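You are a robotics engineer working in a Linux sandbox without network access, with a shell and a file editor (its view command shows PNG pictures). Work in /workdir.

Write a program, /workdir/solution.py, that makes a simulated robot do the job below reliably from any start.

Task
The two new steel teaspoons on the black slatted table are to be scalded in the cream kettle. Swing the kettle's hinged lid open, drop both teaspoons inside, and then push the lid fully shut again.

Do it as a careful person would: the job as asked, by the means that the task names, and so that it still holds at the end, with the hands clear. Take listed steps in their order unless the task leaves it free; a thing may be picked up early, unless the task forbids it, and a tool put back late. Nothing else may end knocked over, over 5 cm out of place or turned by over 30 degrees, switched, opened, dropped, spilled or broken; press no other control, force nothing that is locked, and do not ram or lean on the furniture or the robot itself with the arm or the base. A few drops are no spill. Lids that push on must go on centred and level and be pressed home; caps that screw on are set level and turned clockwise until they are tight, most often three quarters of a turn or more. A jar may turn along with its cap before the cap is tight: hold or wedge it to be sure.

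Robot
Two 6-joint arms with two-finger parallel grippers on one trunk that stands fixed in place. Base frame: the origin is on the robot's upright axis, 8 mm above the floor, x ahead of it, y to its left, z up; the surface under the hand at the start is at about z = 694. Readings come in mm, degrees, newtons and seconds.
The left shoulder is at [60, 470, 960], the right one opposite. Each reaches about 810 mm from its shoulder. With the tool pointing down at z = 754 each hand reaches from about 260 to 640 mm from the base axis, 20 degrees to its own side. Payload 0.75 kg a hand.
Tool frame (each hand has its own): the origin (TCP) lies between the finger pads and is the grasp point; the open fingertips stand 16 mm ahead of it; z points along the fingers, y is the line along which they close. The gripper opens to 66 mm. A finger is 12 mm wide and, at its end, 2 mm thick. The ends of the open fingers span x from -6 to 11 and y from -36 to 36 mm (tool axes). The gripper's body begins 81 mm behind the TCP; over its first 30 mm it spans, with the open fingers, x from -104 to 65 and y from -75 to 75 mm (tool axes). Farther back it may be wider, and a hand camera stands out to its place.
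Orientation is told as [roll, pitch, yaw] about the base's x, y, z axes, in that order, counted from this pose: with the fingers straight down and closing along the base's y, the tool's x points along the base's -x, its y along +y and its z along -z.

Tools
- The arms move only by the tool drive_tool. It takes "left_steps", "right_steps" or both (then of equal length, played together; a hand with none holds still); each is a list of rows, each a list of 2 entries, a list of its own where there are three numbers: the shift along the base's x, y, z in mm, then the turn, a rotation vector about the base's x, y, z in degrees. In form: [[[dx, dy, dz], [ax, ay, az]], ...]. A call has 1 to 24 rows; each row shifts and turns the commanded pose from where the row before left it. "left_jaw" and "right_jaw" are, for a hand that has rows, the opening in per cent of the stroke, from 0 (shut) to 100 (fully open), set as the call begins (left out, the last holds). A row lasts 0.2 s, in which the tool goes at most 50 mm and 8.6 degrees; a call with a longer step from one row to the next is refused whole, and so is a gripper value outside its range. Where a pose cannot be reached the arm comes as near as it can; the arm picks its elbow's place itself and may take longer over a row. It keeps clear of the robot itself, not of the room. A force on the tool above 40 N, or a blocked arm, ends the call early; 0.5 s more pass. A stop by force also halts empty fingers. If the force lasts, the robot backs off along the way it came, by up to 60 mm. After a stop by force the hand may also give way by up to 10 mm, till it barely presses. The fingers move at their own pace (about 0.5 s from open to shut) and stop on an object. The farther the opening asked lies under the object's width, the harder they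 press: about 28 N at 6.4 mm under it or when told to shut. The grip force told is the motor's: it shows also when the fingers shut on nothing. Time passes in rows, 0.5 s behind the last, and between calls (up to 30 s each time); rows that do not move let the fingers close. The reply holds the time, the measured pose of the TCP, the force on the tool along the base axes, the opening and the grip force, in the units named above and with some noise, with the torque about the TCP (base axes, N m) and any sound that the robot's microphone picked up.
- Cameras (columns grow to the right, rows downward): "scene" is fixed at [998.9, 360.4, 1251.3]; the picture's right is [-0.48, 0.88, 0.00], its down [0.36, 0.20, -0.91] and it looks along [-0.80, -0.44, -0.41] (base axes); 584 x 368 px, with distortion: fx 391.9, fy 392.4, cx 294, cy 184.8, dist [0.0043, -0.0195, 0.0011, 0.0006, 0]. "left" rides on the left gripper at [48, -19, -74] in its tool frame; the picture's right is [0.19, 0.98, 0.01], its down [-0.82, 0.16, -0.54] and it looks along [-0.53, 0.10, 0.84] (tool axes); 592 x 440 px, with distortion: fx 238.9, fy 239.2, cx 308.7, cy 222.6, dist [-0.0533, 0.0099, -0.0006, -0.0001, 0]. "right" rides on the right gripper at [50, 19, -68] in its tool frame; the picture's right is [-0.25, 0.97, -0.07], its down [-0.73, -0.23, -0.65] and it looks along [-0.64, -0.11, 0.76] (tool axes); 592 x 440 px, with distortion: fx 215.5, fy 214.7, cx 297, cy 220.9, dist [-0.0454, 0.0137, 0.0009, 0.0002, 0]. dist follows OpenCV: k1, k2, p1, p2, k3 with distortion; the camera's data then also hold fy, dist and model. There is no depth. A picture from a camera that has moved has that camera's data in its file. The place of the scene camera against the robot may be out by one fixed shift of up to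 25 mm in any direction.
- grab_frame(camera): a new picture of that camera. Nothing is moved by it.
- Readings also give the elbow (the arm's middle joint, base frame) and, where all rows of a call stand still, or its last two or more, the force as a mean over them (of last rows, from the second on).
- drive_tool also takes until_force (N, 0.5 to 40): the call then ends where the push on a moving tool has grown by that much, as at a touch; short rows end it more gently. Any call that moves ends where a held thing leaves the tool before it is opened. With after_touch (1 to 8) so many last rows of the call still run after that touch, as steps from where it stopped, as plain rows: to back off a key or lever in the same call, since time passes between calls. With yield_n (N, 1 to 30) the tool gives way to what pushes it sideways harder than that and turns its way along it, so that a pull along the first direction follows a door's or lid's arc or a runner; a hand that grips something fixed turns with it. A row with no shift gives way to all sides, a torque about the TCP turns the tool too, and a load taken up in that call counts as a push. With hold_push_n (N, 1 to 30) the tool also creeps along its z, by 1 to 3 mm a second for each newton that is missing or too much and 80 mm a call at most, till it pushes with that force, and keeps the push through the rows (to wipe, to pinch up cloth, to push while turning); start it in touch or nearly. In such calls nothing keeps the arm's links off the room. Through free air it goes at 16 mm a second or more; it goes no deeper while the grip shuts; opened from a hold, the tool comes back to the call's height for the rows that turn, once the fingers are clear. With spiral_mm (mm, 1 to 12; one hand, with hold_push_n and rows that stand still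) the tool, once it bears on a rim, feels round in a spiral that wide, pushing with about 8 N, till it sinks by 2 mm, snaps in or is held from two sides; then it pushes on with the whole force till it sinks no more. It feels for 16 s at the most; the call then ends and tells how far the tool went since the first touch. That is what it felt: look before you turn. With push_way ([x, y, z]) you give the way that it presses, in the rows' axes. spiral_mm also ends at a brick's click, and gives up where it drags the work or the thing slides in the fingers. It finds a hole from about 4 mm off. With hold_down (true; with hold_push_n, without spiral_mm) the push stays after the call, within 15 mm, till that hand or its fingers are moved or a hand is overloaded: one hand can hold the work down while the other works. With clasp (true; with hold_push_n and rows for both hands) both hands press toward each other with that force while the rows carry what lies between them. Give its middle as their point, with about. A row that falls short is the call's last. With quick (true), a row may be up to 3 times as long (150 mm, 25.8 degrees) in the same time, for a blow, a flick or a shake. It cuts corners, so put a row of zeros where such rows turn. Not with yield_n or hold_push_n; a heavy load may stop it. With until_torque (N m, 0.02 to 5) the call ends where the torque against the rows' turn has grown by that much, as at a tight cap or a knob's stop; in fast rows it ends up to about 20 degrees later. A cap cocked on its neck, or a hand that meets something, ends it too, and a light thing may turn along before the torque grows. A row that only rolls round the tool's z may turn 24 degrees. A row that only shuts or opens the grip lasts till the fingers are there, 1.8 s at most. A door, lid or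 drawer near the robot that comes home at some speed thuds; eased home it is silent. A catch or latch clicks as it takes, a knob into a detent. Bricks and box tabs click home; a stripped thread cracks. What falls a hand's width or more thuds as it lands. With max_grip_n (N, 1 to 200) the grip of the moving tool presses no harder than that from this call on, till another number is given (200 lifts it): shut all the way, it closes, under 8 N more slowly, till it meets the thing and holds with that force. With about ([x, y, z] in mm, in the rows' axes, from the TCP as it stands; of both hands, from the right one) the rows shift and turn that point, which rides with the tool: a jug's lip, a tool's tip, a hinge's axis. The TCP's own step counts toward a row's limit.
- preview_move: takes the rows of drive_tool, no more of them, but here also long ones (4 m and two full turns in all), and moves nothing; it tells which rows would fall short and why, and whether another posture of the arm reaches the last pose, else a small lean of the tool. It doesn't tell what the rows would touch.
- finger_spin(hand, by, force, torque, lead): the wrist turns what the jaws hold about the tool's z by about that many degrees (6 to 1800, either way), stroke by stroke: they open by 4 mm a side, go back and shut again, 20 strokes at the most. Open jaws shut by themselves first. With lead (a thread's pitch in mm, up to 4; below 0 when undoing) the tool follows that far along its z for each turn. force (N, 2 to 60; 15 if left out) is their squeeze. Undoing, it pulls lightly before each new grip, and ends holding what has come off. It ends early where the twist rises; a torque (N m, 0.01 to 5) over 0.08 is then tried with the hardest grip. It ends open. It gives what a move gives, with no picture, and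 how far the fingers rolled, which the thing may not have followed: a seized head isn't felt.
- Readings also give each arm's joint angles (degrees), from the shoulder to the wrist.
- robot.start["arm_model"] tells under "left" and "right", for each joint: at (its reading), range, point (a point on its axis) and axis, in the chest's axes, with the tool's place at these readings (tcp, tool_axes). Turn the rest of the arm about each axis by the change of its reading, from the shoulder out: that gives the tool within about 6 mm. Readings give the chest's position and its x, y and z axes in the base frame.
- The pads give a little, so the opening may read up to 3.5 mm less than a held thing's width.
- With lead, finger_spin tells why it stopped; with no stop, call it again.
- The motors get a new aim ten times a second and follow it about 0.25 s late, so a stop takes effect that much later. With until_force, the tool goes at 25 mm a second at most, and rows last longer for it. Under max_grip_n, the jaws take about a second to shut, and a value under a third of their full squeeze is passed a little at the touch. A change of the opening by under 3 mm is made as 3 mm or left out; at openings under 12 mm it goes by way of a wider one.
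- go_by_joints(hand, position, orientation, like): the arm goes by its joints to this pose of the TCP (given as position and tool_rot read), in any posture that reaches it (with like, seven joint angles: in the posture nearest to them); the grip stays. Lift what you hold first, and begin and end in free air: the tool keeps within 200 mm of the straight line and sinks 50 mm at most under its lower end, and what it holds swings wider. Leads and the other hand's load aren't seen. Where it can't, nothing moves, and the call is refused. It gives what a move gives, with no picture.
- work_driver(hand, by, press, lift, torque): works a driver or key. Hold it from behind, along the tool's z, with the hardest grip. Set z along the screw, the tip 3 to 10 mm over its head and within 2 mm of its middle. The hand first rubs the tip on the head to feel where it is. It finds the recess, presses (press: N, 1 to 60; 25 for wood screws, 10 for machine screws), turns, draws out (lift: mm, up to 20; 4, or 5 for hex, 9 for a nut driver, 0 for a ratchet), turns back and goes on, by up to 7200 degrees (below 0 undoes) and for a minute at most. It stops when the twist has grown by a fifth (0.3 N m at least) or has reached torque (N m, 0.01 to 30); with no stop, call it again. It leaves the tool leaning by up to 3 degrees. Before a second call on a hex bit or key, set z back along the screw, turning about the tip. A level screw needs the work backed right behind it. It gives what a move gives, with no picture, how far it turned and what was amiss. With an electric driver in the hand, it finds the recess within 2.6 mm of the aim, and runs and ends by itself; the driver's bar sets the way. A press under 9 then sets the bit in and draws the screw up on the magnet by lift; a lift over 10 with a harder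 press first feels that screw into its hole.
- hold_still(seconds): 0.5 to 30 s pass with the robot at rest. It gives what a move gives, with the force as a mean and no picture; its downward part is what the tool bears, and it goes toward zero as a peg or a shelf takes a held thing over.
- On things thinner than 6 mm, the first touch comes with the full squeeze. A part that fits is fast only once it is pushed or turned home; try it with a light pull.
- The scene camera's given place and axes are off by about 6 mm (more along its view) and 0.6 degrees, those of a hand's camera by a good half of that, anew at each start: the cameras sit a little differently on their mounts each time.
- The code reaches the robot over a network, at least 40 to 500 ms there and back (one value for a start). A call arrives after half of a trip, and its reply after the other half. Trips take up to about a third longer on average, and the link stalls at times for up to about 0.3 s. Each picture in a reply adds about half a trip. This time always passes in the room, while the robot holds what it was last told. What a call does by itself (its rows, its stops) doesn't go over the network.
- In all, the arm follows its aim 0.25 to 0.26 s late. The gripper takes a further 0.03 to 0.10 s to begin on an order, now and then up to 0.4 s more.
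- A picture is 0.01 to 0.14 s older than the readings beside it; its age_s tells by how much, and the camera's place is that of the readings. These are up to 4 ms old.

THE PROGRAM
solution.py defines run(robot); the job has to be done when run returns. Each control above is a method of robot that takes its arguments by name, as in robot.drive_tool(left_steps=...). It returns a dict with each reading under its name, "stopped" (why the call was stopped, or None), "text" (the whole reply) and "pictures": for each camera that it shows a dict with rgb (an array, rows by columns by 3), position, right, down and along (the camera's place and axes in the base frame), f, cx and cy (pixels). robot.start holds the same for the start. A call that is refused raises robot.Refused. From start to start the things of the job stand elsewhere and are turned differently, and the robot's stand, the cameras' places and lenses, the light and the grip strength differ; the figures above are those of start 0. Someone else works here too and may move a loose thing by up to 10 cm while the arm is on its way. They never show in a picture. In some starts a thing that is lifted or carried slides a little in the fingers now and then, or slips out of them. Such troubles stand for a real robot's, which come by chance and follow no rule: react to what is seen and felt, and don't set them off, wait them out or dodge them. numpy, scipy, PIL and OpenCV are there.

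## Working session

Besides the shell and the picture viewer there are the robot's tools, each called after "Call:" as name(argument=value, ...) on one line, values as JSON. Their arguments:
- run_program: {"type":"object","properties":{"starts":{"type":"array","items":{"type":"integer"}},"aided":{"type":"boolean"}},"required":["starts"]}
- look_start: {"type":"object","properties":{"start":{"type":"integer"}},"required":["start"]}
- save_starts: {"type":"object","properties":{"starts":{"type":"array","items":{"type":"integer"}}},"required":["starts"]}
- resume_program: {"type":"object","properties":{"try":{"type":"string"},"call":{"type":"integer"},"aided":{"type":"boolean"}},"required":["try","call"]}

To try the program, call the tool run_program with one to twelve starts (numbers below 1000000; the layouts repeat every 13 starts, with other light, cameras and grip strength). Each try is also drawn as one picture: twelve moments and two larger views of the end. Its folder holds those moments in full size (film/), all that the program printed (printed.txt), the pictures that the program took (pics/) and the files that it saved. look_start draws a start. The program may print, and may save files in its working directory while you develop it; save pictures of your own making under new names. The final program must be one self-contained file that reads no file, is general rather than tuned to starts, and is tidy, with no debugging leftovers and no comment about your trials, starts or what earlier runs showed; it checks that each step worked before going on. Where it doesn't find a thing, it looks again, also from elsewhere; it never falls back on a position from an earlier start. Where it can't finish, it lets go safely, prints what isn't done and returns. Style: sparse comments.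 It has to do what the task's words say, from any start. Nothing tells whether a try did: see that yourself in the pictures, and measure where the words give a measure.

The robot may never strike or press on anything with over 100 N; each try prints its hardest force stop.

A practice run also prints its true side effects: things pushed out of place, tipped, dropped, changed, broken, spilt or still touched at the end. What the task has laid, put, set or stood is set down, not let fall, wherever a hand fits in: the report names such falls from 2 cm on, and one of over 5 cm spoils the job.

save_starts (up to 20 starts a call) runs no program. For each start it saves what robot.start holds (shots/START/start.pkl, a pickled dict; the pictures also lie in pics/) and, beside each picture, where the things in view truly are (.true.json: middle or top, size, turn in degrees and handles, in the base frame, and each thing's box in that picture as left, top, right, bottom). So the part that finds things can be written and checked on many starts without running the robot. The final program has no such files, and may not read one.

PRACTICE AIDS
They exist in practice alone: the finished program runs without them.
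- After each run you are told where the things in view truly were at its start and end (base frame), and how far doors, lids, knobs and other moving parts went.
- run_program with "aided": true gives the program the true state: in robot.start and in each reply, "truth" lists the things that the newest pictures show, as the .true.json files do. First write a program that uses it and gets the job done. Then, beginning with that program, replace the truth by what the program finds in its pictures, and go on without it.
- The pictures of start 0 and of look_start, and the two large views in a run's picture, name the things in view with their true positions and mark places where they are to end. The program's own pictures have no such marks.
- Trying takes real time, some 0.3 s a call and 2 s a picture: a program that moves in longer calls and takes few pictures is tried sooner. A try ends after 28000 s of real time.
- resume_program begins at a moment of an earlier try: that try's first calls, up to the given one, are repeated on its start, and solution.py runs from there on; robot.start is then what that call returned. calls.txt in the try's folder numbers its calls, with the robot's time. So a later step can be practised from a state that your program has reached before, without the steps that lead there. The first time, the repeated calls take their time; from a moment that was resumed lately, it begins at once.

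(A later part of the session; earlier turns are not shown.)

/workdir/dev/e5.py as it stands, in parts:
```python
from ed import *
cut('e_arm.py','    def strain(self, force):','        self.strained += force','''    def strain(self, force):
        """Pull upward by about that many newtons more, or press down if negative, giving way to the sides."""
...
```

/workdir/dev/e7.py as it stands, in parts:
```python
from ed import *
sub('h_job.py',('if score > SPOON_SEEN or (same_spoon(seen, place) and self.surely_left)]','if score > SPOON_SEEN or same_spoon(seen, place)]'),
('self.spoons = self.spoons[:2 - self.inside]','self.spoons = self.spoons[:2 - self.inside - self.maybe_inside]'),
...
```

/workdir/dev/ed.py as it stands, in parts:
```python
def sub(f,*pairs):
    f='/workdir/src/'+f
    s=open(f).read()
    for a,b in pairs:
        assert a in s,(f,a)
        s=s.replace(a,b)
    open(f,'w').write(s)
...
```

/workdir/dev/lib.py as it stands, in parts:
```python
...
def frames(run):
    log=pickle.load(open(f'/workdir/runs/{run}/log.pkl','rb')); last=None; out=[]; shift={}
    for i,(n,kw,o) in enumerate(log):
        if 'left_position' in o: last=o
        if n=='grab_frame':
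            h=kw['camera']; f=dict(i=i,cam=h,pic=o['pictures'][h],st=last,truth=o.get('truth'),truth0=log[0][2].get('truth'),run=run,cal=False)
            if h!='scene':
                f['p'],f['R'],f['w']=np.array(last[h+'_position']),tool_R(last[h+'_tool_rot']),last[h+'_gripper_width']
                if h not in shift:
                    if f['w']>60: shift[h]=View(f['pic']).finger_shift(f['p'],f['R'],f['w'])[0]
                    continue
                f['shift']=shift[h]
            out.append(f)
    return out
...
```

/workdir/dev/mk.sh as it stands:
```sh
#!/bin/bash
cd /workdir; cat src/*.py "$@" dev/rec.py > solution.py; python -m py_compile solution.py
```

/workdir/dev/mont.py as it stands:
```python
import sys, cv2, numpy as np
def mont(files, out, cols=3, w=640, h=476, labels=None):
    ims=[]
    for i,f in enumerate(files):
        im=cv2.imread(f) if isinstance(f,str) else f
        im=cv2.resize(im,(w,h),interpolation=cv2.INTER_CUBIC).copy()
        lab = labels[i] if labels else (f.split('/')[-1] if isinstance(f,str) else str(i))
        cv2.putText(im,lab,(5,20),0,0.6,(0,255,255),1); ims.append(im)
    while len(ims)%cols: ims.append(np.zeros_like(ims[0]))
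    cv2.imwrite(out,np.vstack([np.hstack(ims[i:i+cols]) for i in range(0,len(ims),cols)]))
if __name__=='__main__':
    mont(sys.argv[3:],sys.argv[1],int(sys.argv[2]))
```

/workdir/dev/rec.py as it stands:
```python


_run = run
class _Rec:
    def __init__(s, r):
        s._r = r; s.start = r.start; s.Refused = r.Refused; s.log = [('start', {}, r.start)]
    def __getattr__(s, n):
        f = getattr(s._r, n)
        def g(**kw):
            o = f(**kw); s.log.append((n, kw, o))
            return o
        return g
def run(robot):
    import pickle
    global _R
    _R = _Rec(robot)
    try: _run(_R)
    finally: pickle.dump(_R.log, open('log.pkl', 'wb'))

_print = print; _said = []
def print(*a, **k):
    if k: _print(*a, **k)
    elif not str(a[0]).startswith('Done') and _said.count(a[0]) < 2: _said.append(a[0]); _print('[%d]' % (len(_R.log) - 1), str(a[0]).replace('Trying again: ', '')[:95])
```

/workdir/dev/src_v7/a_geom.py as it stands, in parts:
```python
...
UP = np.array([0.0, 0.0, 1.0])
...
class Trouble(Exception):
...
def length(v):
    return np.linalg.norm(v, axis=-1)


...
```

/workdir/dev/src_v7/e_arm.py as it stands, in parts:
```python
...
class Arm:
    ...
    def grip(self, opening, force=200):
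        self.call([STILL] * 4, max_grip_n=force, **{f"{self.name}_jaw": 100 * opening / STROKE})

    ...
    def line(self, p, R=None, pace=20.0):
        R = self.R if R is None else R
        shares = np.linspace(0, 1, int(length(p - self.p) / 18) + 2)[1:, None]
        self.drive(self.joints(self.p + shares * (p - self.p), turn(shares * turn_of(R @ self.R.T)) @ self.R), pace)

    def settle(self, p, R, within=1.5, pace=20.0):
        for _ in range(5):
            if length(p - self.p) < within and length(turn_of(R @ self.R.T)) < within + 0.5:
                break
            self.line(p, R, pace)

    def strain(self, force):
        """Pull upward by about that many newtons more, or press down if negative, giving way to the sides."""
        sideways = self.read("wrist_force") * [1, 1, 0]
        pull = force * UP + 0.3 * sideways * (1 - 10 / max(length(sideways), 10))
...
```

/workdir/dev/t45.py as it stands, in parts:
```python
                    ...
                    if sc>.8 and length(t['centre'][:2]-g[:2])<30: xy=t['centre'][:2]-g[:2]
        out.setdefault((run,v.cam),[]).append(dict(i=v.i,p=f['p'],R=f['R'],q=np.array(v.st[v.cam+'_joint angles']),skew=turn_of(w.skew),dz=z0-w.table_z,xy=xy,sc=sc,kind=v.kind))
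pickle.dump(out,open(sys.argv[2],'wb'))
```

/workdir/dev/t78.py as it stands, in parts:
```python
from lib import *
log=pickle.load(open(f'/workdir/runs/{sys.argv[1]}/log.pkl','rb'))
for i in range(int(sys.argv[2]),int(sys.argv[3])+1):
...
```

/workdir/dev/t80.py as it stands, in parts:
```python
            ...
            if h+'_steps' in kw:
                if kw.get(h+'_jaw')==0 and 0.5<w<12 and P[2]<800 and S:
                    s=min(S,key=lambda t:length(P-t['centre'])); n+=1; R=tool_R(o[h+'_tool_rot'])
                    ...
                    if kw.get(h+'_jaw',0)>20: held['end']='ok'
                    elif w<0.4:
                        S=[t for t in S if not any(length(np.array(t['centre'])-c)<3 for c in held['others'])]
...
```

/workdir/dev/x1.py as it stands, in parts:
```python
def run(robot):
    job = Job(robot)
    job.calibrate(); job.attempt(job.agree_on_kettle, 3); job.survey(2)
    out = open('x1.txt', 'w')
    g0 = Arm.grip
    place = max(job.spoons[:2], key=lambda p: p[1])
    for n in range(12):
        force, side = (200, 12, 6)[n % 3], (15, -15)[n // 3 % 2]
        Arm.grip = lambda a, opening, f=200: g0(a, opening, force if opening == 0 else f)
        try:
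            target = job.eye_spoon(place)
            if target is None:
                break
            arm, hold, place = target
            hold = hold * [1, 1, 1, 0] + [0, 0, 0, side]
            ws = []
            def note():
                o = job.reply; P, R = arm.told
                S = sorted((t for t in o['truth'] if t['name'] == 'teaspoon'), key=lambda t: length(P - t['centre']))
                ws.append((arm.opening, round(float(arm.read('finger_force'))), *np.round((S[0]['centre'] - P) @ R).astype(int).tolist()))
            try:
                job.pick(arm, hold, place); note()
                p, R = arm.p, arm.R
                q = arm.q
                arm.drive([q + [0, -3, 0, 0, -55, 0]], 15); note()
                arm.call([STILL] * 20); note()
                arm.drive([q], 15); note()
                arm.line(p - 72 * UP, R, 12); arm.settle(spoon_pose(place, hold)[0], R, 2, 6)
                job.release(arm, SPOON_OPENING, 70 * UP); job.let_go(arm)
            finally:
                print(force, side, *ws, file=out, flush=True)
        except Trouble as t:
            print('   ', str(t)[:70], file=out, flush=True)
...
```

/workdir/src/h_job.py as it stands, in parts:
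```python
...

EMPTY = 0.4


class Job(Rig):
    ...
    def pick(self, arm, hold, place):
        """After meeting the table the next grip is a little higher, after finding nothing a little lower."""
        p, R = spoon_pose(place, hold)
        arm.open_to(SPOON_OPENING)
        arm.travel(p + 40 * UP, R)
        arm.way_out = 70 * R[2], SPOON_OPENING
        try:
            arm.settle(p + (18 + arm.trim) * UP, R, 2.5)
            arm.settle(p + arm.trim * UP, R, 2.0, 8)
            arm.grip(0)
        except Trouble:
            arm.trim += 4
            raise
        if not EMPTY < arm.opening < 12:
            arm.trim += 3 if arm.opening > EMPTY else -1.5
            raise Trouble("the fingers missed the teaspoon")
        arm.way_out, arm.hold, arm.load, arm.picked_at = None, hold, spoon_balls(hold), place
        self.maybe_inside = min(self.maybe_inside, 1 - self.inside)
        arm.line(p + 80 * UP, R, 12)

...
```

```bash
cd /workdir/dev && cat > t87.py <<'E'
from lib import *
log=pickle.load(open(f'/workdir/runs/{sys.argv[1]}/log.pkl','rb')); h='left'
for i in eval(sys.argv[2]):
    n,kw,o=log[i]
    if h+'_steps' in kw: print(i,len(kw[h+'_steps']),np.round(np.sum([r[0] for r in kw[h+'_steps']],0)),np.round(o[h+'_position']),np.round(o[h+'_joint angles']),o['text'][:o['text'].find('time_s')][:150].replace('\n',' '))
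E
python t87.py 037_start134 '[*range(102,112),*range(137,143)]'
```

```text
102 4 [0. 0. 0.] [453. 238. 733.] [ 36.  39.   0. 100. -23.  36. 167.] 
103 11 [  6.  -4. 100.] [454. 237. 814.] [ 36.  29.   0.  99. -19.  46. 162.] 
104 16 [  86. -134.  129.] [546. 100. 928.] [ 36.  28.   0.  98. -20.  -8. 164.] 
105 20 [0. 0. 0.] [546. 101. 928.] [ 36.  28.   0.  98. -20.  -8. 163.] 
106 24 [-126.   58. -137.] [540.  86. 938.] [ 37.  28.   0.  98. -31. -13. 175.] 
107 7 [28. 83. -5.] [565. 166. 929.] [ 36.  25.   0. 101.  73. -14.  57.] 
108 24 [-60.  40. -99.] [503. 210. 850.] [ 38.  27.   0. 101. 138. -32.  69.] 
109 24 [-4.  3. -7.] [501. 210. 843.] [ 35.  28.   0.  98. 157. -34. 175.] 
110 24 [-28.  20. -47.] [501. 211. 843.] [ 35.  28.   0.  98. 158. -34. 176.] 
111 5 [-17.  11. -28.] [483. 223. 818.] [ 35.  30.   0.  98. 162. -39. 175.] 
137 13 [  8.  -2. -68.] [484. 241. 793.] [ 30.  38.   0.  86. 175. -56. 168.] 
138 9 [  8.  -2. -61.] [484. 240. 786.] [ 30.  39.   0.  85. 175. -56. 168.] 
139 9 [  8.  -2. -54.] [485. 240. 778.] [ 30.  41.   0.  84. 175. -56. 168.] 
140 10 [  8.  -2. -46.] [484. 240. 773.] [ 30.  41.   0.  84. 175. -56. 167.] 
141 7 [  8.  -2. -41.] [485. 240. 772.] [ 30.  42.   0.  84. 175. -56. 167.] 
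142 4 [0. 0. 0.] [486. 240. 772.] [ 30.  42.   0.  84. 176. -56. 167.] 
```

```bash
cd /workdir/dev && cat > t88.py <<'E'
from lib import *
A=[];S=[]
for d in sorted(sum((glob.glob('/workdir/runs/'+g) for g in sys.argv[1:]),[])):
    log=pickle.load(open(d+'/log.pkl','rb'))
    Q=np.array([o[h+'_joint angles'] for n,kw,o in log if 'left_position' in o for h in('left','right')]); A.append([Q[:,5].min(),np.abs(Q[:,4]).max(),np.abs(Q[:,6]).max()])
    for l in open(d+'/trace.txt'):
        if ' settle ' in l: S.append((length([float(x) for x in l.split('[')[2].split(']')[0].split()]),os.path.basename(d),l.split()[0]))
print(np.percentile(A,[0,5,50,95,100],axis=0)); print(len(S),[(round(float(a),1),b,c) for a,b,c in sorted(S)[::-1][:6]])
E
python t88.py '02[1-6]_*' '03[2-6]_*'; sed -i 's/arm.drive(\[q + \[0, -3, 0, 0, -55, 0\]\], 15)/arm.drive([q + [0, -3, 0, 0, 18 - q[4], 0]], 15)/; s/^                break/                job.survey(2); place = max(job.spoons[:2], key=lambda p: p[1]); continue/; s/(15, -15)\[/(20, -20)[/' x1.py; cat > e8.py <<'E'
from ed import *
sub('e_arm.py',('''            self.line(p, R, pace)

    def strain''','''            self.line(p, R, pace)
        if length(p - self.p) > 15:
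            raise Trouble(f"the {self.name} hand does not get to its place")

    def strain'''))
E
python e8.py; ./mk.sh dev/x1.py
```

```text
[[ 11.9   44.3   87.1 ]
 [ 17.7  101.58 133.36]
 [ 25.9  113.4  152.95]
 [ 37.71 118.   160.83]
 [ 93.3  119.   165.3 ]]
2100 [(11.1, '025_start72', '[129]'), (11.0, '025_start72', '[314]'), (8.3, '025_start72', '[64]'), (7.0, '021_start17', '[76]'), (6.7, '025_start72', '[192]'), (6.6, '025_start65', '[73]')]
```

Call:
run_program(starts=[133,135,137,142], aided=true)

```text
start 133: the program ran to its end; ended at 531 s after 247 calls; force stops 0; side effects: none; picture: runs/038_start133/film.png
truly, at the start (base frame, mm): kettle lid middle [485.0, -35.0, 896.0], turned to -0.0 degrees (shut 0.0, open 82.0); teaspoon middle [382.0, 188.0, 704.0], turned -56.0 degrees; kettle middle [478.0, -62.0, 795.0], turned -104.0 degrees; teaspoon middle [306.0, 234.0, 704.0], turned -86.0 degrees; paper cup middle [571.0, -572.0, 754.0], turned -92.0 degrees
truly, at the end (base frame, mm): kettle lid middle [485.0, -35.0, 896.0], turned to -0.0 degrees (shut 0.0, open 82.0); teaspoon middle [394.0, 216.0, 705.0], turned -8.0 degrees; kettle middle [478.0, -62.0, 795.0], turned -104.0 degrees; teaspoon middle [316.0, 313.0, 705.0], turned -100.0 degrees; sauce ladle middle [651.0, 203.0, 704.0], turned -170.0 degrees; sauce ladle sleeve middle [654.0, 204.0, 704.0]; kettle switch middle [378.0, -62.0, 719.0], turned to -0.0 degrees (shut 0.0, open 14.0); flat brush sleeve middle [740.0, 148.0, 705.0]; laundry brush sleeve middle [827.0, 218.0, 713.0]
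truly, parts that move: kettle lid turns from 0 (shut) to 82 (open) degrees: -0 at the start, -0 to -0 on the way, -0 at the end; kettle switch turns from 0 (shut) to 14 (open) degrees: -0 at the start, -0 to -0 on the way, -0 at the end

start 135: the program ran to its end; ended at 513 s after 238 calls; force stops 0; side effects: none; picture: runs/038_start135/film.png
truly, at the start (base frame, mm): kettle lid middle [488.0, -12.0, 906.0], turned to -0.0 degrees (shut 0.0, open 82.0); teaspoon middle [318.0, 114.0, 715.0], turned -79.0 degrees; kettle middle [488.0, -40.0, 805.0], turned -90.0 degrees; teaspoon middle [382.0, 246.0, 715.0], turned -74.0 degrees; kettle switch middle [391.0, -64.0, 730.0], turned to -0.0 degrees (shut 0.0, open 14.0)
truly, at the end (base frame, mm): kettle lid middle [488.0, -12.0, 906.0], turned to -0.0 degrees (shut 0.0, open 82.0); teaspoon middle [318.0, 114.0, 715.0], turned -79.0 degrees; kettle middle [488.0, -40.0, 805.0], turned -90.0 degrees; teaspoon middle [364.0, 248.0, 715.0], turned -81.0 degrees; sauce ladle sleeve middle [601.0, 193.0, 714.0]; kettle switch middle [391.0, -64.0, 730.0], turned to -0.0 degrees (shut 0.0, open 14.0); flat brush sleeve middle [684.0, 134.0, 715.0]; laundry brush sleeve middle [775.0, 201.0, 724.0]; skimmer middle [780.0, 412.0, 719.0], turned 19.0 degrees; paper cup middle [488.0, -570.0, 764.0], turned -87.0 degrees
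truly, parts that move: kettle lid turns from 0 (shut) to 82 (open) degrees: -0 at the start, -0 to -0 on the way, -0 at the end; kettle switch turns from 0 (shut) to 14 (open) degrees: -0 at the start, -0 to -0 on the way, -0 at the end

start 137: the program ran to its end; ended at 654 s after 249 calls; force stops 0; side effects: none; picture: runs/038_start137/film.png
truly, at the start (base frame, mm): kettle lid middle [401.0, -64.0, 892.0], turned to -0.0 degrees (shut 0.0, open 82.0); teaspoon middle [297.0, 100.0, 700.0], turned -11.0 degrees; kettle middle [375.0, -54.0, 791.0], turned 160.0 degrees; teaspoon middle [419.0, 200.0, 700.0], turned -106.0 degrees; kettle switch middle [385.0, 45.0, 715.0], turned to -0.0 degrees (shut 0.0, open 14.0)
truly, at the end (base frame, mm): kettle lid middle [401.0, -64.0, 892.0], turned to -0.0 degrees (shut 0.0, open 82.0); teaspoon middle [297.0, 100.0, 700.0], turned -11.0 degrees; kettle middle [375.0, -54.0, 791.0], turned 160.0 degrees; teaspoon middle [477.0, 274.0, 701.0], turned -28.0 degrees; sauce ladle sleeve middle [607.0, 121.0, 700.0]; kettle switch middle [385.0, 45.0, 715.0], turned to -0.0 degrees (shut 0.0, open 14.0); flat brush sleeve middle [684.0, 53.0, 701.0]; nylon pot brush middle [766.0, 347.0, 730.0], turned 1.0 degrees; sisal pot brush middle [776.0, 333.0, 710.0], turned 6.0 degrees; laundry brush sleeve middle [781.0, 109.0, 709.0]; laundry brush middle [783.0, 109.0, 729.0], turned 3.0 degrees; red-handled pot brush middle [776.0, 400.0, 707.0], turned 19.0 degrees; coir pot brush middle [798.0, 419.0, 737.0], turned 14.0 degrees; wok turner middle [836.0, 276.0, 703.0], turned 7.0 degrees; ladle sleeve middle [810.0, 174.0, 702.0]; paper cup middle [379.0, -671.0, 750.0], turned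 -67.0 degrees
truly, parts that move: kettle lid turns from 0 (shut) to 82 (open) degrees: -0 at the start, -0 to -0 on the way, -0 at the end; kettle switch turns from 0 (shut) to 14 (open) degrees: -0 at the start, -0 to -0 on the way, -0 at the end

start 142: the program ran to its end; ended at 513 s after 228 calls; force stops 0; side effects: none; picture: runs/038_start142/film.png
truly, at the start (base frame, mm): kettle lid middle [409.0, -189.0, 891.0], turned to -0.0 degrees (shut 0.0, open 82.0); teaspoon middle [392.0, 54.0, 699.0], turned -32.0 degrees; kettle middle [409.0, -217.0, 790.0], turned -89.0 degrees; teaspoon middle [353.0, 177.0, 699.0], turned 26.0 degrees; kettle switch middle [313.0, -242.0, 714.0], turned to -0.0 degrees (shut 0.0, open 14.0)
truly, at the end (base frame, mm): kettle lid middle [409.0, -189.0, 891.0], turned to -0.0 degrees (shut 0.0, open 82.0); teaspoon middle [385.0, -18.0, 700.0], turned -34.0 degrees; kettle middle [409.0, -217.0, 790.0], turned -89.0 degrees; teaspoon middle [349.0, 158.0, 699.0], turned 69.0 degrees; sauce ladle middle [632.0, 104.0, 699.0], turned 180.0 degrees; sauce ladle sleeve middle [635.0, 105.0, 699.0]; paper cup middle [375.0, -591.0, 749.0], turned -105.0 degrees
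truly, parts that move: kettle lid turns from 0 (shut) to 82 (open) degrees: -0 at the start, -0 to -0 on the way, -0 at the end; kettle switch turns from 0 (shut) to 14 (open) degrees: -0 at the start, -0 to -0 on the way, -0 at the end
```

```bash
cd /workdir/dev && ./mk.sh dev/dbg.py; cat ../runs/038_*/x1.txt | tr -d ',' | sed -E 's/\(([0-9.]+) [0-9]+ /(\1 /g; s/the fingers missed the teaspoon/miss/; s/\(left hand\): the held thing left the tool//'
```

```text
200 20 (2.0 -16 -9 11) (2.0 -17 -9 11) (2.0 -17 -9 11) (2.0 -16 -10 11)
12 20 (2.3 -9 -9 10) (2.3 -9 -10 9) (2.3 -10 -10 9) (2.3 -9 -10 11)
6 20 (2.3 -12 -9 10) (2.3 -13 -9 9) (2.3 -13 -9 9) (2.3 -12 -9 10)
200 -20 (2.0 -9 3 13) (2.0 -9 2 8) (2.0 -9 2 8) (2.0 -9 3 14)
12 -20 (2.3 -10 4 14) (2.3 -11 3 8) (2.3 -11 3 8) (2.3 -11 3 14)
6 -20 (5.8 -13 1 16) (5.8 -13 0 12) (5.8 -13 0 12) (5.8 -13 1 16)
200 20 (5.8 -12 -6 15) (5.8 -13 -7 14) (5.5 -13 -7 14) (5.5 -13 -6 15)
12 20 (5.8 -7 -6 15) (5.8 -8 -6 13) (5.8 -7 -6 12) (5.8 -7 -6 15)
6 20 (6.1 -8 -6 14) (6.1 -9 -6 13) (6.1 -9 -6 13) (6.1 -8 -6 14)
200 -20 (2.0 -6 3 12) (2.0 -7 2 7) (2.0 -7 2 7) (2.0 -6 3 12)
12 -20 (2.3 -12 3 13) (2.3 -12 2 9) (2.3 -12 2 9) (2.3 -12 3 13)
6 -20 (2.6 -10 3 13) (2.6 -10 3 10) (2.6 -10 3 10) (2.6 -9 3 13)
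200 20 (5.5 -12 -4 14) (5.5 -12 -1 13) (5.5 -12 -1 13) (5.5 -11 -4 14)
12 20 (2.1 -11 -7 9) (2.1 -11 -4 8) (2.1 -11 -4 8) (2.1 -12 -7 11)
6 20 (2.5 -8 -6 10) (2.5 -7 -3 9) (2.5 -8 -3 10) (2.5 -7 -6 10)
200 -20 (5.7 -14 0 15) (5.7 -8 4 11) (5.7 -8 5 12) (5.7 -13 0 15)
12 -20 (6.0 -15 0 13) (6.0 -10 4 11) (6.0 -10 4 11) (6.0 -15 0 13)
6 -20 (6.2 -12 -1 12) (6.2 -7 4 10) (6.2 -7 4 10) (6.2 -13 0 14)
200 20
    stopped in row 5 
12 20 (5.6 -4 -2 13) (5.6 -4 0 13) (5.6 -4 0 13) (5.6 -5 -2 14)
6 20 (6.0 -6 -1 13) (6.0 -6 0 12) (6.0 -6 0 12) (6.0 -6 -2 13)
200 -20 (1.8 -13 2 9) (1.8 -7 6 5) (1.8 -7 7 4) (1.8 -14 3 7)
12 -20 (6.0 -12 0 14) (6.0 -7 5 12) (6.0 -7 5 12) (6.0 -12 -1 14)
6 -20 (6.2 -11 0 14) (6.2 -6 4 11) (6.2 -6 4 11) (6.2 -11 -1 14)
200 20 (7.2 50 -2 13) (7.2 50 -3 13) (7.2 50 -3 13) (7.2 50 -2 12)
12 20 (5.8 -3 -1 15) (5.8 -3 -1 16) (5.8 -3 -1 16) (5.8 -3 -1 15)
6 20 (6.0 -4 -1 17) (6.0 -4 -2 16) (6.0 -3 -2 16) (6.0 -3 -1 16)
200 -20 (1.8 -8 3 8) (1.8 -9 1 13) (1.8 -9 1 13) (1.8 -8 3 8)
12 -20 (2.2 -2 3 8) (2.2 -1 2 12) (2.2 -2 2 13) (2.2 -2 3 7)
6 -20 (2.5 0 3 10) (2.5 0 3 15) (2.5 0 3 15) (2.5 -1 3 10)
200 20 (5.6 -6 4 16) (5.6 -5 3 18) (5.6 -5 3 18) (5.6 -6 4 17)
12 20 (5.4 0 4 19) (5.4 0 3 20) (5.4 1 3 20) (5.4 0 4 19)
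6 20 (5.9 -1 3 17) (5.9 0 3 18) (5.9 0 3 18) (5.9 0 4 17)
200 -20 (1.9 -3 4 7) (1.9 -3 3 13) (1.9 -3 3 13) (1.9 -4 4 7)
12 -20 (2.2 -7 4 10) (2.2 -6 3 14) (2.2 -6 3 14) (2.2 -7 4 9)
6 -20 (2.4 -7 4 9) (2.4 -6 3 13) (2.4 -6 3 14) (2.4 -6 4 9)
200 20 (1.9 -7 -6 13) (1.9 -6 -8 11) (1.9 -6 -8 11) (1.9 -7 -6 12)
12 20
    miss
200 -20
    stopped in row 7 
12 -20 (2.2 -9 0 8) (2.2 -9 0 7) (2.2 -9 0 7) (2.2 -9 0 8)
6 -20 (2.2 -8 0 5) (2.2 -7 0 5) (2.2 -8 0 5) (2.2 -7 0 5)
200 20 (5.5 -2 -1 14) (5.5 0 -2 12) (5.5 0 -2 12) (5.5 -2 -1 14)
12 20 (2.2 -9 -4 8) (2.2 -7 -5 6) (2.2 -7 -4 5) (2.2 -9 -3 9)
6 20 (6.5 -6 -2 13) (6.5 -4 -4 10) (6.5 -3 -4 11) (6.5 -5 -1 13)
200 -20 (6.0 -5 -2 11) (5.8 -5 -2 10) (5.8 -5 -2 10) (5.8 -5 -2 11)
12 -20
    stopped in row 7 
6 -20 (6.1 -7 0 12) (6.1 -6 1 12) (6.1 -6 0 11) (6.1 -7 1 12)
```

```bash
cd /workdir/dev && cat > e9.py <<'E'
from ed import *
sub('h_job.py',('''            arm.settle(p + arm.trim * UP, R, 2.0, 8)
            arm.grip(0)
''','''            arm.settle(p + arm.trim * UP, R, 2.0, 8)
            arm.grip(0, SPOON_SQUEEZE)
'''),('EMPTY = 0.4\n','EMPTY = 0.7\n# A harder squeeze can roll the flat handle over between the pads.\nSPOON_SQUEEZE = 10\n'))
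E
python e9.py; ./mk.sh dev/dbg.py; python style.py; sed -i 's/0.5<w<12/0.7<w<12/; s/elif w<0.4/elif w<0.7/' t80.py
```

```text
unused ['run']
```

Call:
run_program(starts=[139,140,141,143,144,145,146,147,148,149,150,151], aided=true)

```text
start 139: the program ran to its end; ended at 445 s after 179 calls; force stops 0; side effects: none; picture: runs/039_start139/film.png
truly, at the start (base frame, mm): kettle lid middle [354.0, -170.0, 903.0], turned to -0.0 degrees (shut 0.0, open 82.0); teaspoon middle [399.0, 3.0, 712.0], turned 18.0 degrees; kettle middle [380.0, -179.0, 803.0], turned -18.0 degrees; teaspoon middle [376.0, 108.0, 712.0], turned -37.0 degrees; kettle switch middle [374.0, -278.0, 727.0], turned to -0.0 degrees (shut 0.0, open 14.0)
truly, at the end (base frame, mm): kettle lid middle [361.0, -168.0, 903.0], turned to -0.0 degrees (shut 0.0, open 82.0); kettle middle [387.0, -177.0, 803.0], turned -18.0 degrees; teaspoon middle [360.0, -147.0, 740.0], turned 171.0 degrees; paper cup middle [408.0, -679.0, 761.0], turned -45.0 degrees
truly, parts that move: kettle lid turns from 0 (shut) to 82 (open) degrees: -0 at the start, -0 to 81.8 on the way, -0 at the end; kettle switch turns from 0 (shut) to 14 (open) degrees: -0 at the start, -0 to -0 on the way, 0 at the end

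start 140: the program ran to its end; ended at 739 s after 274 calls; force stops 0; side effects: none; picture: runs/039_start140/film.png
truly, at the start (base frame, mm): kettle lid middle [450.0, -201.0, 900.0], turned to -0.0 degrees (shut 0.0, open 82.0); teaspoon middle [370.0, 98.0, 709.0], turned 104.0 degrees; kettle middle [454.0, -174.0, 800.0], turned 82.0 degrees; teaspoon middle [421.0, 276.0, 709.0], turned -101.0 degrees; kettle switch middle [553.0, -163.0, 724.0], turned to -0.0 degrees (shut 0.0, open 14.0)
truly, at the end (base frame, mm): kettle lid middle [449.0, -205.0, 900.0], turned to -0.0 degrees (shut 0.0, open 82.0); kettle middle [453.0, -178.0, 800.0], turned 83.0 degrees; teaspoon middle [447.0, -216.0, 725.0], turned -7.0 degrees; paper cup middle [471.0, -645.0, 758.0], turned -94.0 degrees
truly, parts that move: kettle lid turns from 0 (shut) to 82 (open) degrees: -0 at the start, -0 to 82 on the way, -0 at the end; kettle switch turns from 0 (shut) to 14 (open) degrees: -0 at the start, -0 to -0 on the way, 0 at the end
[171] the fingers missed the teaspoon

start 141: the program ran to its end; ended at 651 s after 234 calls; force stops 0; side effects: none; picture: runs/039_start141/film.png
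truly, at the start (base frame, mm): kettle lid middle [418.0, -246.0, 901.0], turned to -0.0 degrees (shut 0.0, open 82.0); teaspoon middle [388.0, 4.0, 709.0], turned 156.0 degrees; kettle middle [390.0, -247.0, 800.0], turned -176.0 degrees; teaspoon middle [508.0, 23.0, 709.0], turned -98.0 degrees
truly, at the end (base frame, mm): kettle lid middle [416.0, -243.0, 901.0], turned to -0.0 degrees (shut 0.0, open 82.0); kettle middle [388.0, -245.0, 800.0], turned -174.0 degrees; teaspoon middle [434.0, -239.0, 724.0], turned -78.0 degrees; paper cup middle [464.0, -686.0, 758.0], turned -74.0 degrees
truly, parts that move: kettle lid turns from 0 (shut) to 82 (open) degrees: -0 at the start, -0 to 81.9 on the way, -0 at the end; kettle switch turns from 0 (shut) to 14 (open) degrees: -0 at the start, -0 to -0 on the way, 0 at the end

start 143: the program ran to its end; ended at 667 s after 226 calls; force stops 0; side effects: none; picture: runs/039_start143/film.png
truly, at the start (base frame, mm): kettle lid middle [456.0, -113.0, 892.0], turned to -0.0 degrees (shut 0.0, open 82.0); teaspoon middle [457.0, 121.0, 701.0], turned 3.0 degrees; kettle middle [441.0, -90.0, 791.0], turned 123.0 degrees; teaspoon middle [329.0, 269.0, 701.0], turned 35.0 degrees; paper cup middle [473.0, -597.0, 750.0], turned -87.0 degrees
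truly, at the end (base frame, mm): kettle lid middle [458.0, -113.0, 892.0], turned to -0.0 degrees (shut 0.0, open 82.0); kettle middle [444.0, -89.0, 791.0], turned 122.0 degrees; paper cup middle [473.0, -597.0, 750.0], turned -87.0 degrees
truly, parts that move: kettle lid turns from 0 (shut) to 82 (open) degrees: -0 at the start, -0 to 82 on the way, -0 at the end; kettle switch turns from 0 (shut) to 14 (open) degrees: -0 at the start, -0 to -0 on the way, 0 at the end

start 144: the program ran to its end; ended at 655 s after 245 calls; force stops 0; side effects: none; picture: runs/039_start144/film.png
truly, at the start (base frame, mm): kettle lid middle [367.0, -168.0, 900.0], turned to -0.0 degrees (shut 0.0, open 82.0); teaspoon middle [359.0, 71.0, 709.0], turned -68.0 degrees; kettle middle [391.0, -154.0, 800.0], turned 32.0 degrees; teaspoon middle [365.0, 280.0, 709.0], turned -1.0 degrees; kettle switch middle [462.0, -223.0, 724.0], turned to -0.0 degrees (shut 0.0, open 14.0)
truly, at the end (base frame, mm): kettle lid middle [424.0, -228.0, 900.0], turned to -0.0 degrees (shut 0.0, open 82.0); kettle middle [448.0, -215.0, 800.0], turned 29.0 degrees; teaspoon middle [426.0, -211.0, 723.0], turned -15.0 degrees; paper cup middle [494.0, -580.0, 758.0], turned -51.0 degrees
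truly, parts that move: kettle lid turns from 0 (shut) to 82 (open) degrees: -0 at the start, -0 to 82 on the way, -0 at the end; kettle switch turns from 0 (shut) to 14 (open) degrees: -0 at the start, -0 to -0 on the way, 0 at the end
[46] the kettle has moved

start 145: the program ran to its end; ended at 673 s after 248 calls; force stops 0; side effects: none; picture: runs/039_start145/film.png
truly, at the start (base frame, mm): kettle lid middle [501.0, -285.0, 896.0], turned to -0.0 degrees (shut 0.0, open 82.0); teaspoon middle [417.0, -25.0, 704.0], turned 49.0 degrees; kettle middle [509.0, -258.0, 795.0], turned 75.0 degrees; teaspoon middle [414.0, 162.0, 704.0], turned -50.0 degrees
truly, at the end (base frame, mm): kettle lid middle [400.0, -248.0, 896.0], turned to -0.0 degrees (shut 0.0, open 82.0); teaspoon middle [391.0, -252.0, 721.0], turned -79.0 degrees; kettle middle [409.0, -222.0, 795.0], turned 71.0 degrees; teaspoon middle [396.0, -252.0, 718.0], turned 11.0 degrees; paper cup middle [408.0, -734.0, 753.0], turned -71.0 degrees
truly, parts that move: kettle lid turns from 0 (shut) to 82 (open) degrees: -0 at the start, -0 to 82 on the way, -0 at the end; kettle switch turns from 0 (shut) to 14 (open) degrees: -0 at the start, -0 to -0 on the way, 0 at the end
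[49] the kettle has moved

start 146: the program ran to its end; ended at 482 s after 180 calls; force stops 0; side effects: none; picture: runs/039_start146/film.png
truly, at the start (base frame, mm): kettle lid middle [485.0, -35.0, 899.0], turned to -0.0 degrees (shut 0.0, open 82.0); teaspoon middle [382.0, 187.0, 707.0], turned -56.0 degrees; kettle middle [478.0, -62.0, 798.0], turned -104.0 degrees; teaspoon middle [306.0, 234.0, 707.0], turned -86.0 degrees; paper cup middle [571.0, -572.0, 756.0], turned -92.0 degrees
truly, at the end (base frame, mm): kettle lid middle [489.0, -32.0, 899.0], turned to -0.0 degrees (shut 0.0, open 82.0); kettle middle [482.0, -59.0, 798.0], turned -103.0 degrees
truly, parts that move: kettle lid turns from 0 (shut) to 82 (open) degrees: -0 at the start, -0 to 82 on the way, -0 at the end; kettle switch turns from 0 (shut) to 14 (open) degrees: -0 at the start, -0 to -0 on the way, 0 at the end

start 147: the program ran to its end; ended at 626 s after 242 calls; force stops 0; side effects: none; picture: runs/039_start147/film.png
truly, at the start (base frame, mm): kettle lid middle [496.0, -257.0, 896.0], turned to -0.0 degrees (shut 0.0, open 82.0); teaspoon middle [365.0, 91.0, 704.0], turned -18.0 degrees; kettle middle [493.0, -229.0, 795.0], turned 97.0 degrees; teaspoon middle [452.0, 241.0, 704.0], turned 119.0 degrees; kettle switch middle [586.0, -193.0, 719.0], turned to -0.0 degrees (shut 0.0, open 14.0)
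truly, at the end (base frame, mm): kettle lid middle [496.0, -261.0, 896.0], turned to -0.0 degrees (shut 0.0, open 82.0); teaspoon middle [485.0, -254.0, 718.0], turned 51.0 degrees; kettle middle [493.0, -233.0, 795.0], turned 96.0 degrees; paper cup middle [391.0, -663.0, 753.0], turned -108.0 degrees
truly, parts that move: kettle lid turns from 0 (shut) to 82 (open) degrees: -0 at the start, -0 to 82 on the way, -0 at the end; kettle switch turns from 0 (shut) to 14 (open) degrees: -0 at the start, -0 to -0 on the way, 0 at the end

start 148: the program ran to its end; ended at 491 s after 194 calls; force stops 0; side effects: none; picture: runs/039_start148/film.png
truly, at the start (base frame, mm): kettle lid middle [488.0, -12.0, 906.0], turned to -0.0 degrees (shut 0.0, open 82.0); teaspoon middle [318.0, 114.0, 715.0], turned -79.0 degrees; kettle middle [488.0, -40.0, 806.0], turned -90.0 degrees; teaspoon middle [382.0, 246.0, 715.0], turned -74.0 degrees; paper cup middle [488.0, -570.0, 764.0], turned -87.0 degrees; kettle switch middle [391.0, -64.0, 730.0], turned to -0.0 degrees (shut 0.0, open 14.0)
truly, at the end (base frame, mm): kettle lid middle [419.0, -10.0, 906.0], turned to -0.0 degrees (shut 0.0, open 82.0); teaspoon middle [421.0, -6.0, 730.0], turned -57.0 degrees; kettle middle [416.0, -38.0, 806.0], turned -93.0 degrees; teaspoon middle [409.0, -25.0, 742.0], turned 155.0 degrees; paper cup middle [488.0, -570.0, 764.0], turned -87.0 degrees
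truly, parts that move: kettle lid turns from 0 (shut) to 82 (open) degrees: -0 at the start, -0 to 82 on the way, -0 at the end; kettle switch turns from 0 (shut) to 14 (open) degrees: -0 at the start, -0 to -0 on the way, 0 at the end
[47] the kettle has moved

start 149: the program ran to its end; ended at 469 s after 186 calls; force stops 0; side effects: none; picture: runs/039_start149/film.png
truly, at the start (base frame, mm): kettle lid middle [437.0, -203.0, 900.0], turned to -0.0 degrees (shut 0.0, open 82.0); teaspoon middle [435.0, -49.0, 708.0], turned -26.0 degrees; kettle middle [465.0, -210.0, 799.0], turned -14.0 degrees; teaspoon middle [437.0, 118.0, 708.0], turned -42.0 degrees; kettle switch middle [465.0, -310.0, 723.0], turned to -0.0 degrees (shut 0.0, open 14.0)
truly, at the end (base frame, mm): kettle lid middle [445.0, -198.0, 900.0], turned to -0.0 degrees (shut 0.0, open 82.0); teaspoon middle [455.0, -217.0, 777.0], turned 124.0 degrees; kettle middle [471.0, -207.0, 799.0], turned -19.0 degrees; teaspoon middle [452.0, -196.0, 722.0], turned -90.0 degrees; paper cup middle [446.0, -738.0, 757.0], turned -118.0 degrees
truly, parts that move: kettle lid turns from 0 (shut) to 82 (open) degrees: -0 at the start, -0 to 81.9 on the way, -0 at the end; kettle switch turns from 0 (shut) to 14 (open) degrees: -0 at the start, -0 to -0 on the way, 0 at the end

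start 150: the program ran to its end; ended at 465 s after 184 calls; force stops 0; side effects: none; picture: runs/039_start150/film.png
truly, at the start (base frame, mm): kettle lid middle [401.0, -64.0, 908.0], turned to -0.0 degrees (shut 0.0, open 82.0); teaspoon middle [297.0, 100.0, 717.0], turned -11.0 degrees; kettle middle [375.0, -54.0, 808.0], turned 160.0 degrees; teaspoon middle [419.0, 200.0, 717.0], turned -106.0 degrees; kettle switch middle [385.0, 45.0, 732.0], turned to -0.0 degrees (shut 0.0, open 14.0)
truly, at the end (base frame, mm): kettle lid middle [408.0, -67.0, 908.0], turned to -0.0 degrees (shut 0.0, open 82.0); teaspoon middle [409.0, -67.0, 729.0], turned 112.0 degrees; kettle middle [382.0, -58.0, 808.0], turned 163.0 degrees; paper cup middle [379.0, -671.0, 766.0], turned -67.0 degrees
truly, parts that move: kettle lid turns from 0 (shut) to 82 (open) degrees: -0 at the start, -0 to 82 on the way, -0 at the end; kettle switch turns from 0 (shut) to 14 (open) degrees: -0 at the start, -0 to -0 on the way, 0 at the end

start 151: the program ran to its end; ended at 687 s after 231 calls; force stops 0; side effects: none; picture: runs/039_start151/film.png
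truly, at the start (base frame, mm): kettle lid middle [544.0, -94.0, 899.0], turned to -0.0 degrees (shut 0.0, open 82.0); teaspoon middle [391.0, 63.0, 708.0], turned -35.0 degrees; kettle middle [530.0, -118.0, 798.0], turned -118.0 degrees; teaspoon middle [431.0, 274.0, 708.0], turned 73.0 degrees; paper cup middle [490.0, -550.0, 757.0], turned -88.0 degrees; kettle switch middle [434.0, -94.0, 723.0], turned to -0.0 degrees (shut 0.0, open 14.0)
truly, at the end (base frame, mm): kettle lid middle [545.0, -89.0, 899.0], turned to -0.0 degrees (shut 0.0, open 82.0); kettle middle [538.0, -116.0, 798.0], turned -104.0 degrees; paper cup middle [490.0, -550.0, 757.0], turned -88.0 degrees
truly, parts that move: kettle lid turns from 0 (shut) to 82 (open) degrees: -0 at the start, -0 to 82 on the way, -0 at the end; kettle switch turns from 0 (shut) to 14 (open) degrees: -0 at the start, -0 to -0 on the way, 0 at the end
[131] stopped in row 11 (left hand): the held thing left the tool
```

```bash
cd /workdir/dev && python ver.py '039_*' | cut -c1-140; python t80.py '039_*'
```

```text
039_start139 tilt 2 F 25 in 2 last outside 141 of 180 118:thud 118:drop(5.9) 142:thud 142:drop(6.3) 167:click
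039_start140 tilt 1 F 35 in 2 last outside 205 of 275 154:thud 154:drop(6.3) 206:thud 206:drop(6.1) 235:click
039_start141 tilt 1 F 30 in 2 last outside 167 of 235 143:thud 143:drop(6.1) 168:thud 168:drop(6.3) 197:click
039_start143 tilt 2 F 28 in 2 last outside 166 of 227 141:thud 141:drop(6.1) 167:thud 167:drop(6.1) 197:click
039_start144 tilt 1 F 30 in 2 last outside 182 of 246 156:thud 156:drop(5.9) 183:thud 183:drop(6.3) 211:click
039_start145 tilt 2 F 33 in 2 last outside 180 of 249 158:thud 158:drop(6.2) 181:thud 181:drop(6.4) 210:click
039_start146 tilt 2 F 25 in 2 last outside 138 of 181 117:thud 117:drop(6.3) 139:thud 139:drop(6.3) 169:click
039_start147 tilt 2 F 28 in 1 last outside 169 of 243 144:thud 144:drop(6.0) 170:thud 170:drop(6.5) 206:click
039_start148 tilt 1 F 28 in 2 last outside 155 of 195 130:thud 130:drop(6.3) 156:thud 156:drop(5.9) 183:click
039_start149 tilt 1 F 28 in 2 last outside 137 of 187 117:thud 117:drop(6.2) 138:thud 138:drop(6.2) 169:click
039_start150 tilt 2 F 30 in 2 last outside 142 of 185 120:thud 120:drop(6.3) 143:thud 143:drop(5.8) 171:click
039_start151 tilt 2 F 33 in 2 last outside 188 of 232 164:thud 164:drop(6.1) 189:thud 189:drop(6.3) 216:click
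25 picks 12 tries; flipped at grip 0 flipped later 0

039/151 #1 w6.1 t0 c1r11 z82 f42 t0
```

```bash
cd /workdir && ls && wc -l src/*.py && cat dev/mk.sh && cat dev/ver.py
```

```text
__pycache__
dev
pics
runs
shots
solution.py
src
start0
  105 src/a_geom.py
  217 src/b_view.py
  150 src/c_kettle.py
  130 src/d_spoon.py
  239 src/e_arm.py
  232 src/f_plan.py
  247 src/g_rig.py
  319 src/h_job.py
 1639 total
#!/bin/bash
cd /workdir; cat src/*.py "$@" dev/rec.py > solution.py; python -m py_compile solution.py
# per try: releases, sounds, tilt, top force reading, last true places of spoons against the kettle
from lib import *
for d in sorted(glob.glob('/workdir/runs/'+sys.argv[1])):
    log=pickle.load(open(d+'/log.pkl','rb')); ev=[]; tilt=0; F=0; prev=log[0][2]; k=None; inside=0; lastT=None
    for i,(n,kw,o) in enumerate(log):
        T=o.get('truth') or []
        tilt=max([tilt]+[t['tilt'] for t in named(T,'kettle')])
        l=named(T,'kettle lid')
        if l: yaw=bearing(np.array(l[0]['axis']))-90; k=np.array(l[0]['pivot'])-HINGE[0]*heading(yaw)
        sp=[np.array(t['centre'])-k for t in named(T,'teaspoon')] if k is not None else []
        if any(length(s[:2])>70 or s[2]>-60 for s in sp): lastT=i
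        inside=max(inside,sum(length(s[:2])<70 and s[2]<-60 for s in sp))
        if o.get('heard'): ev.append(f"{i}:{o['heard']}")
        if 'left_position' in o:
            for h in('left','right'):
                F=max(F,length(o[h+'_wrist_force']))
                if kw.get(h+'_jaw',0)>20 and 1.2<prev[h+'_gripper_width']<12.5: ev.append(f"{i}:{'drop' if o[h+'_position'][2]>850 else 'lay'}({prev[h+'_gripper_width']})")
            prev=o
    print(os.path.basename(d),'tilt',tilt,'F %.0f'%F,'in',inside,'last outside',lastT,'of',len(log),' '.join(ev))
```

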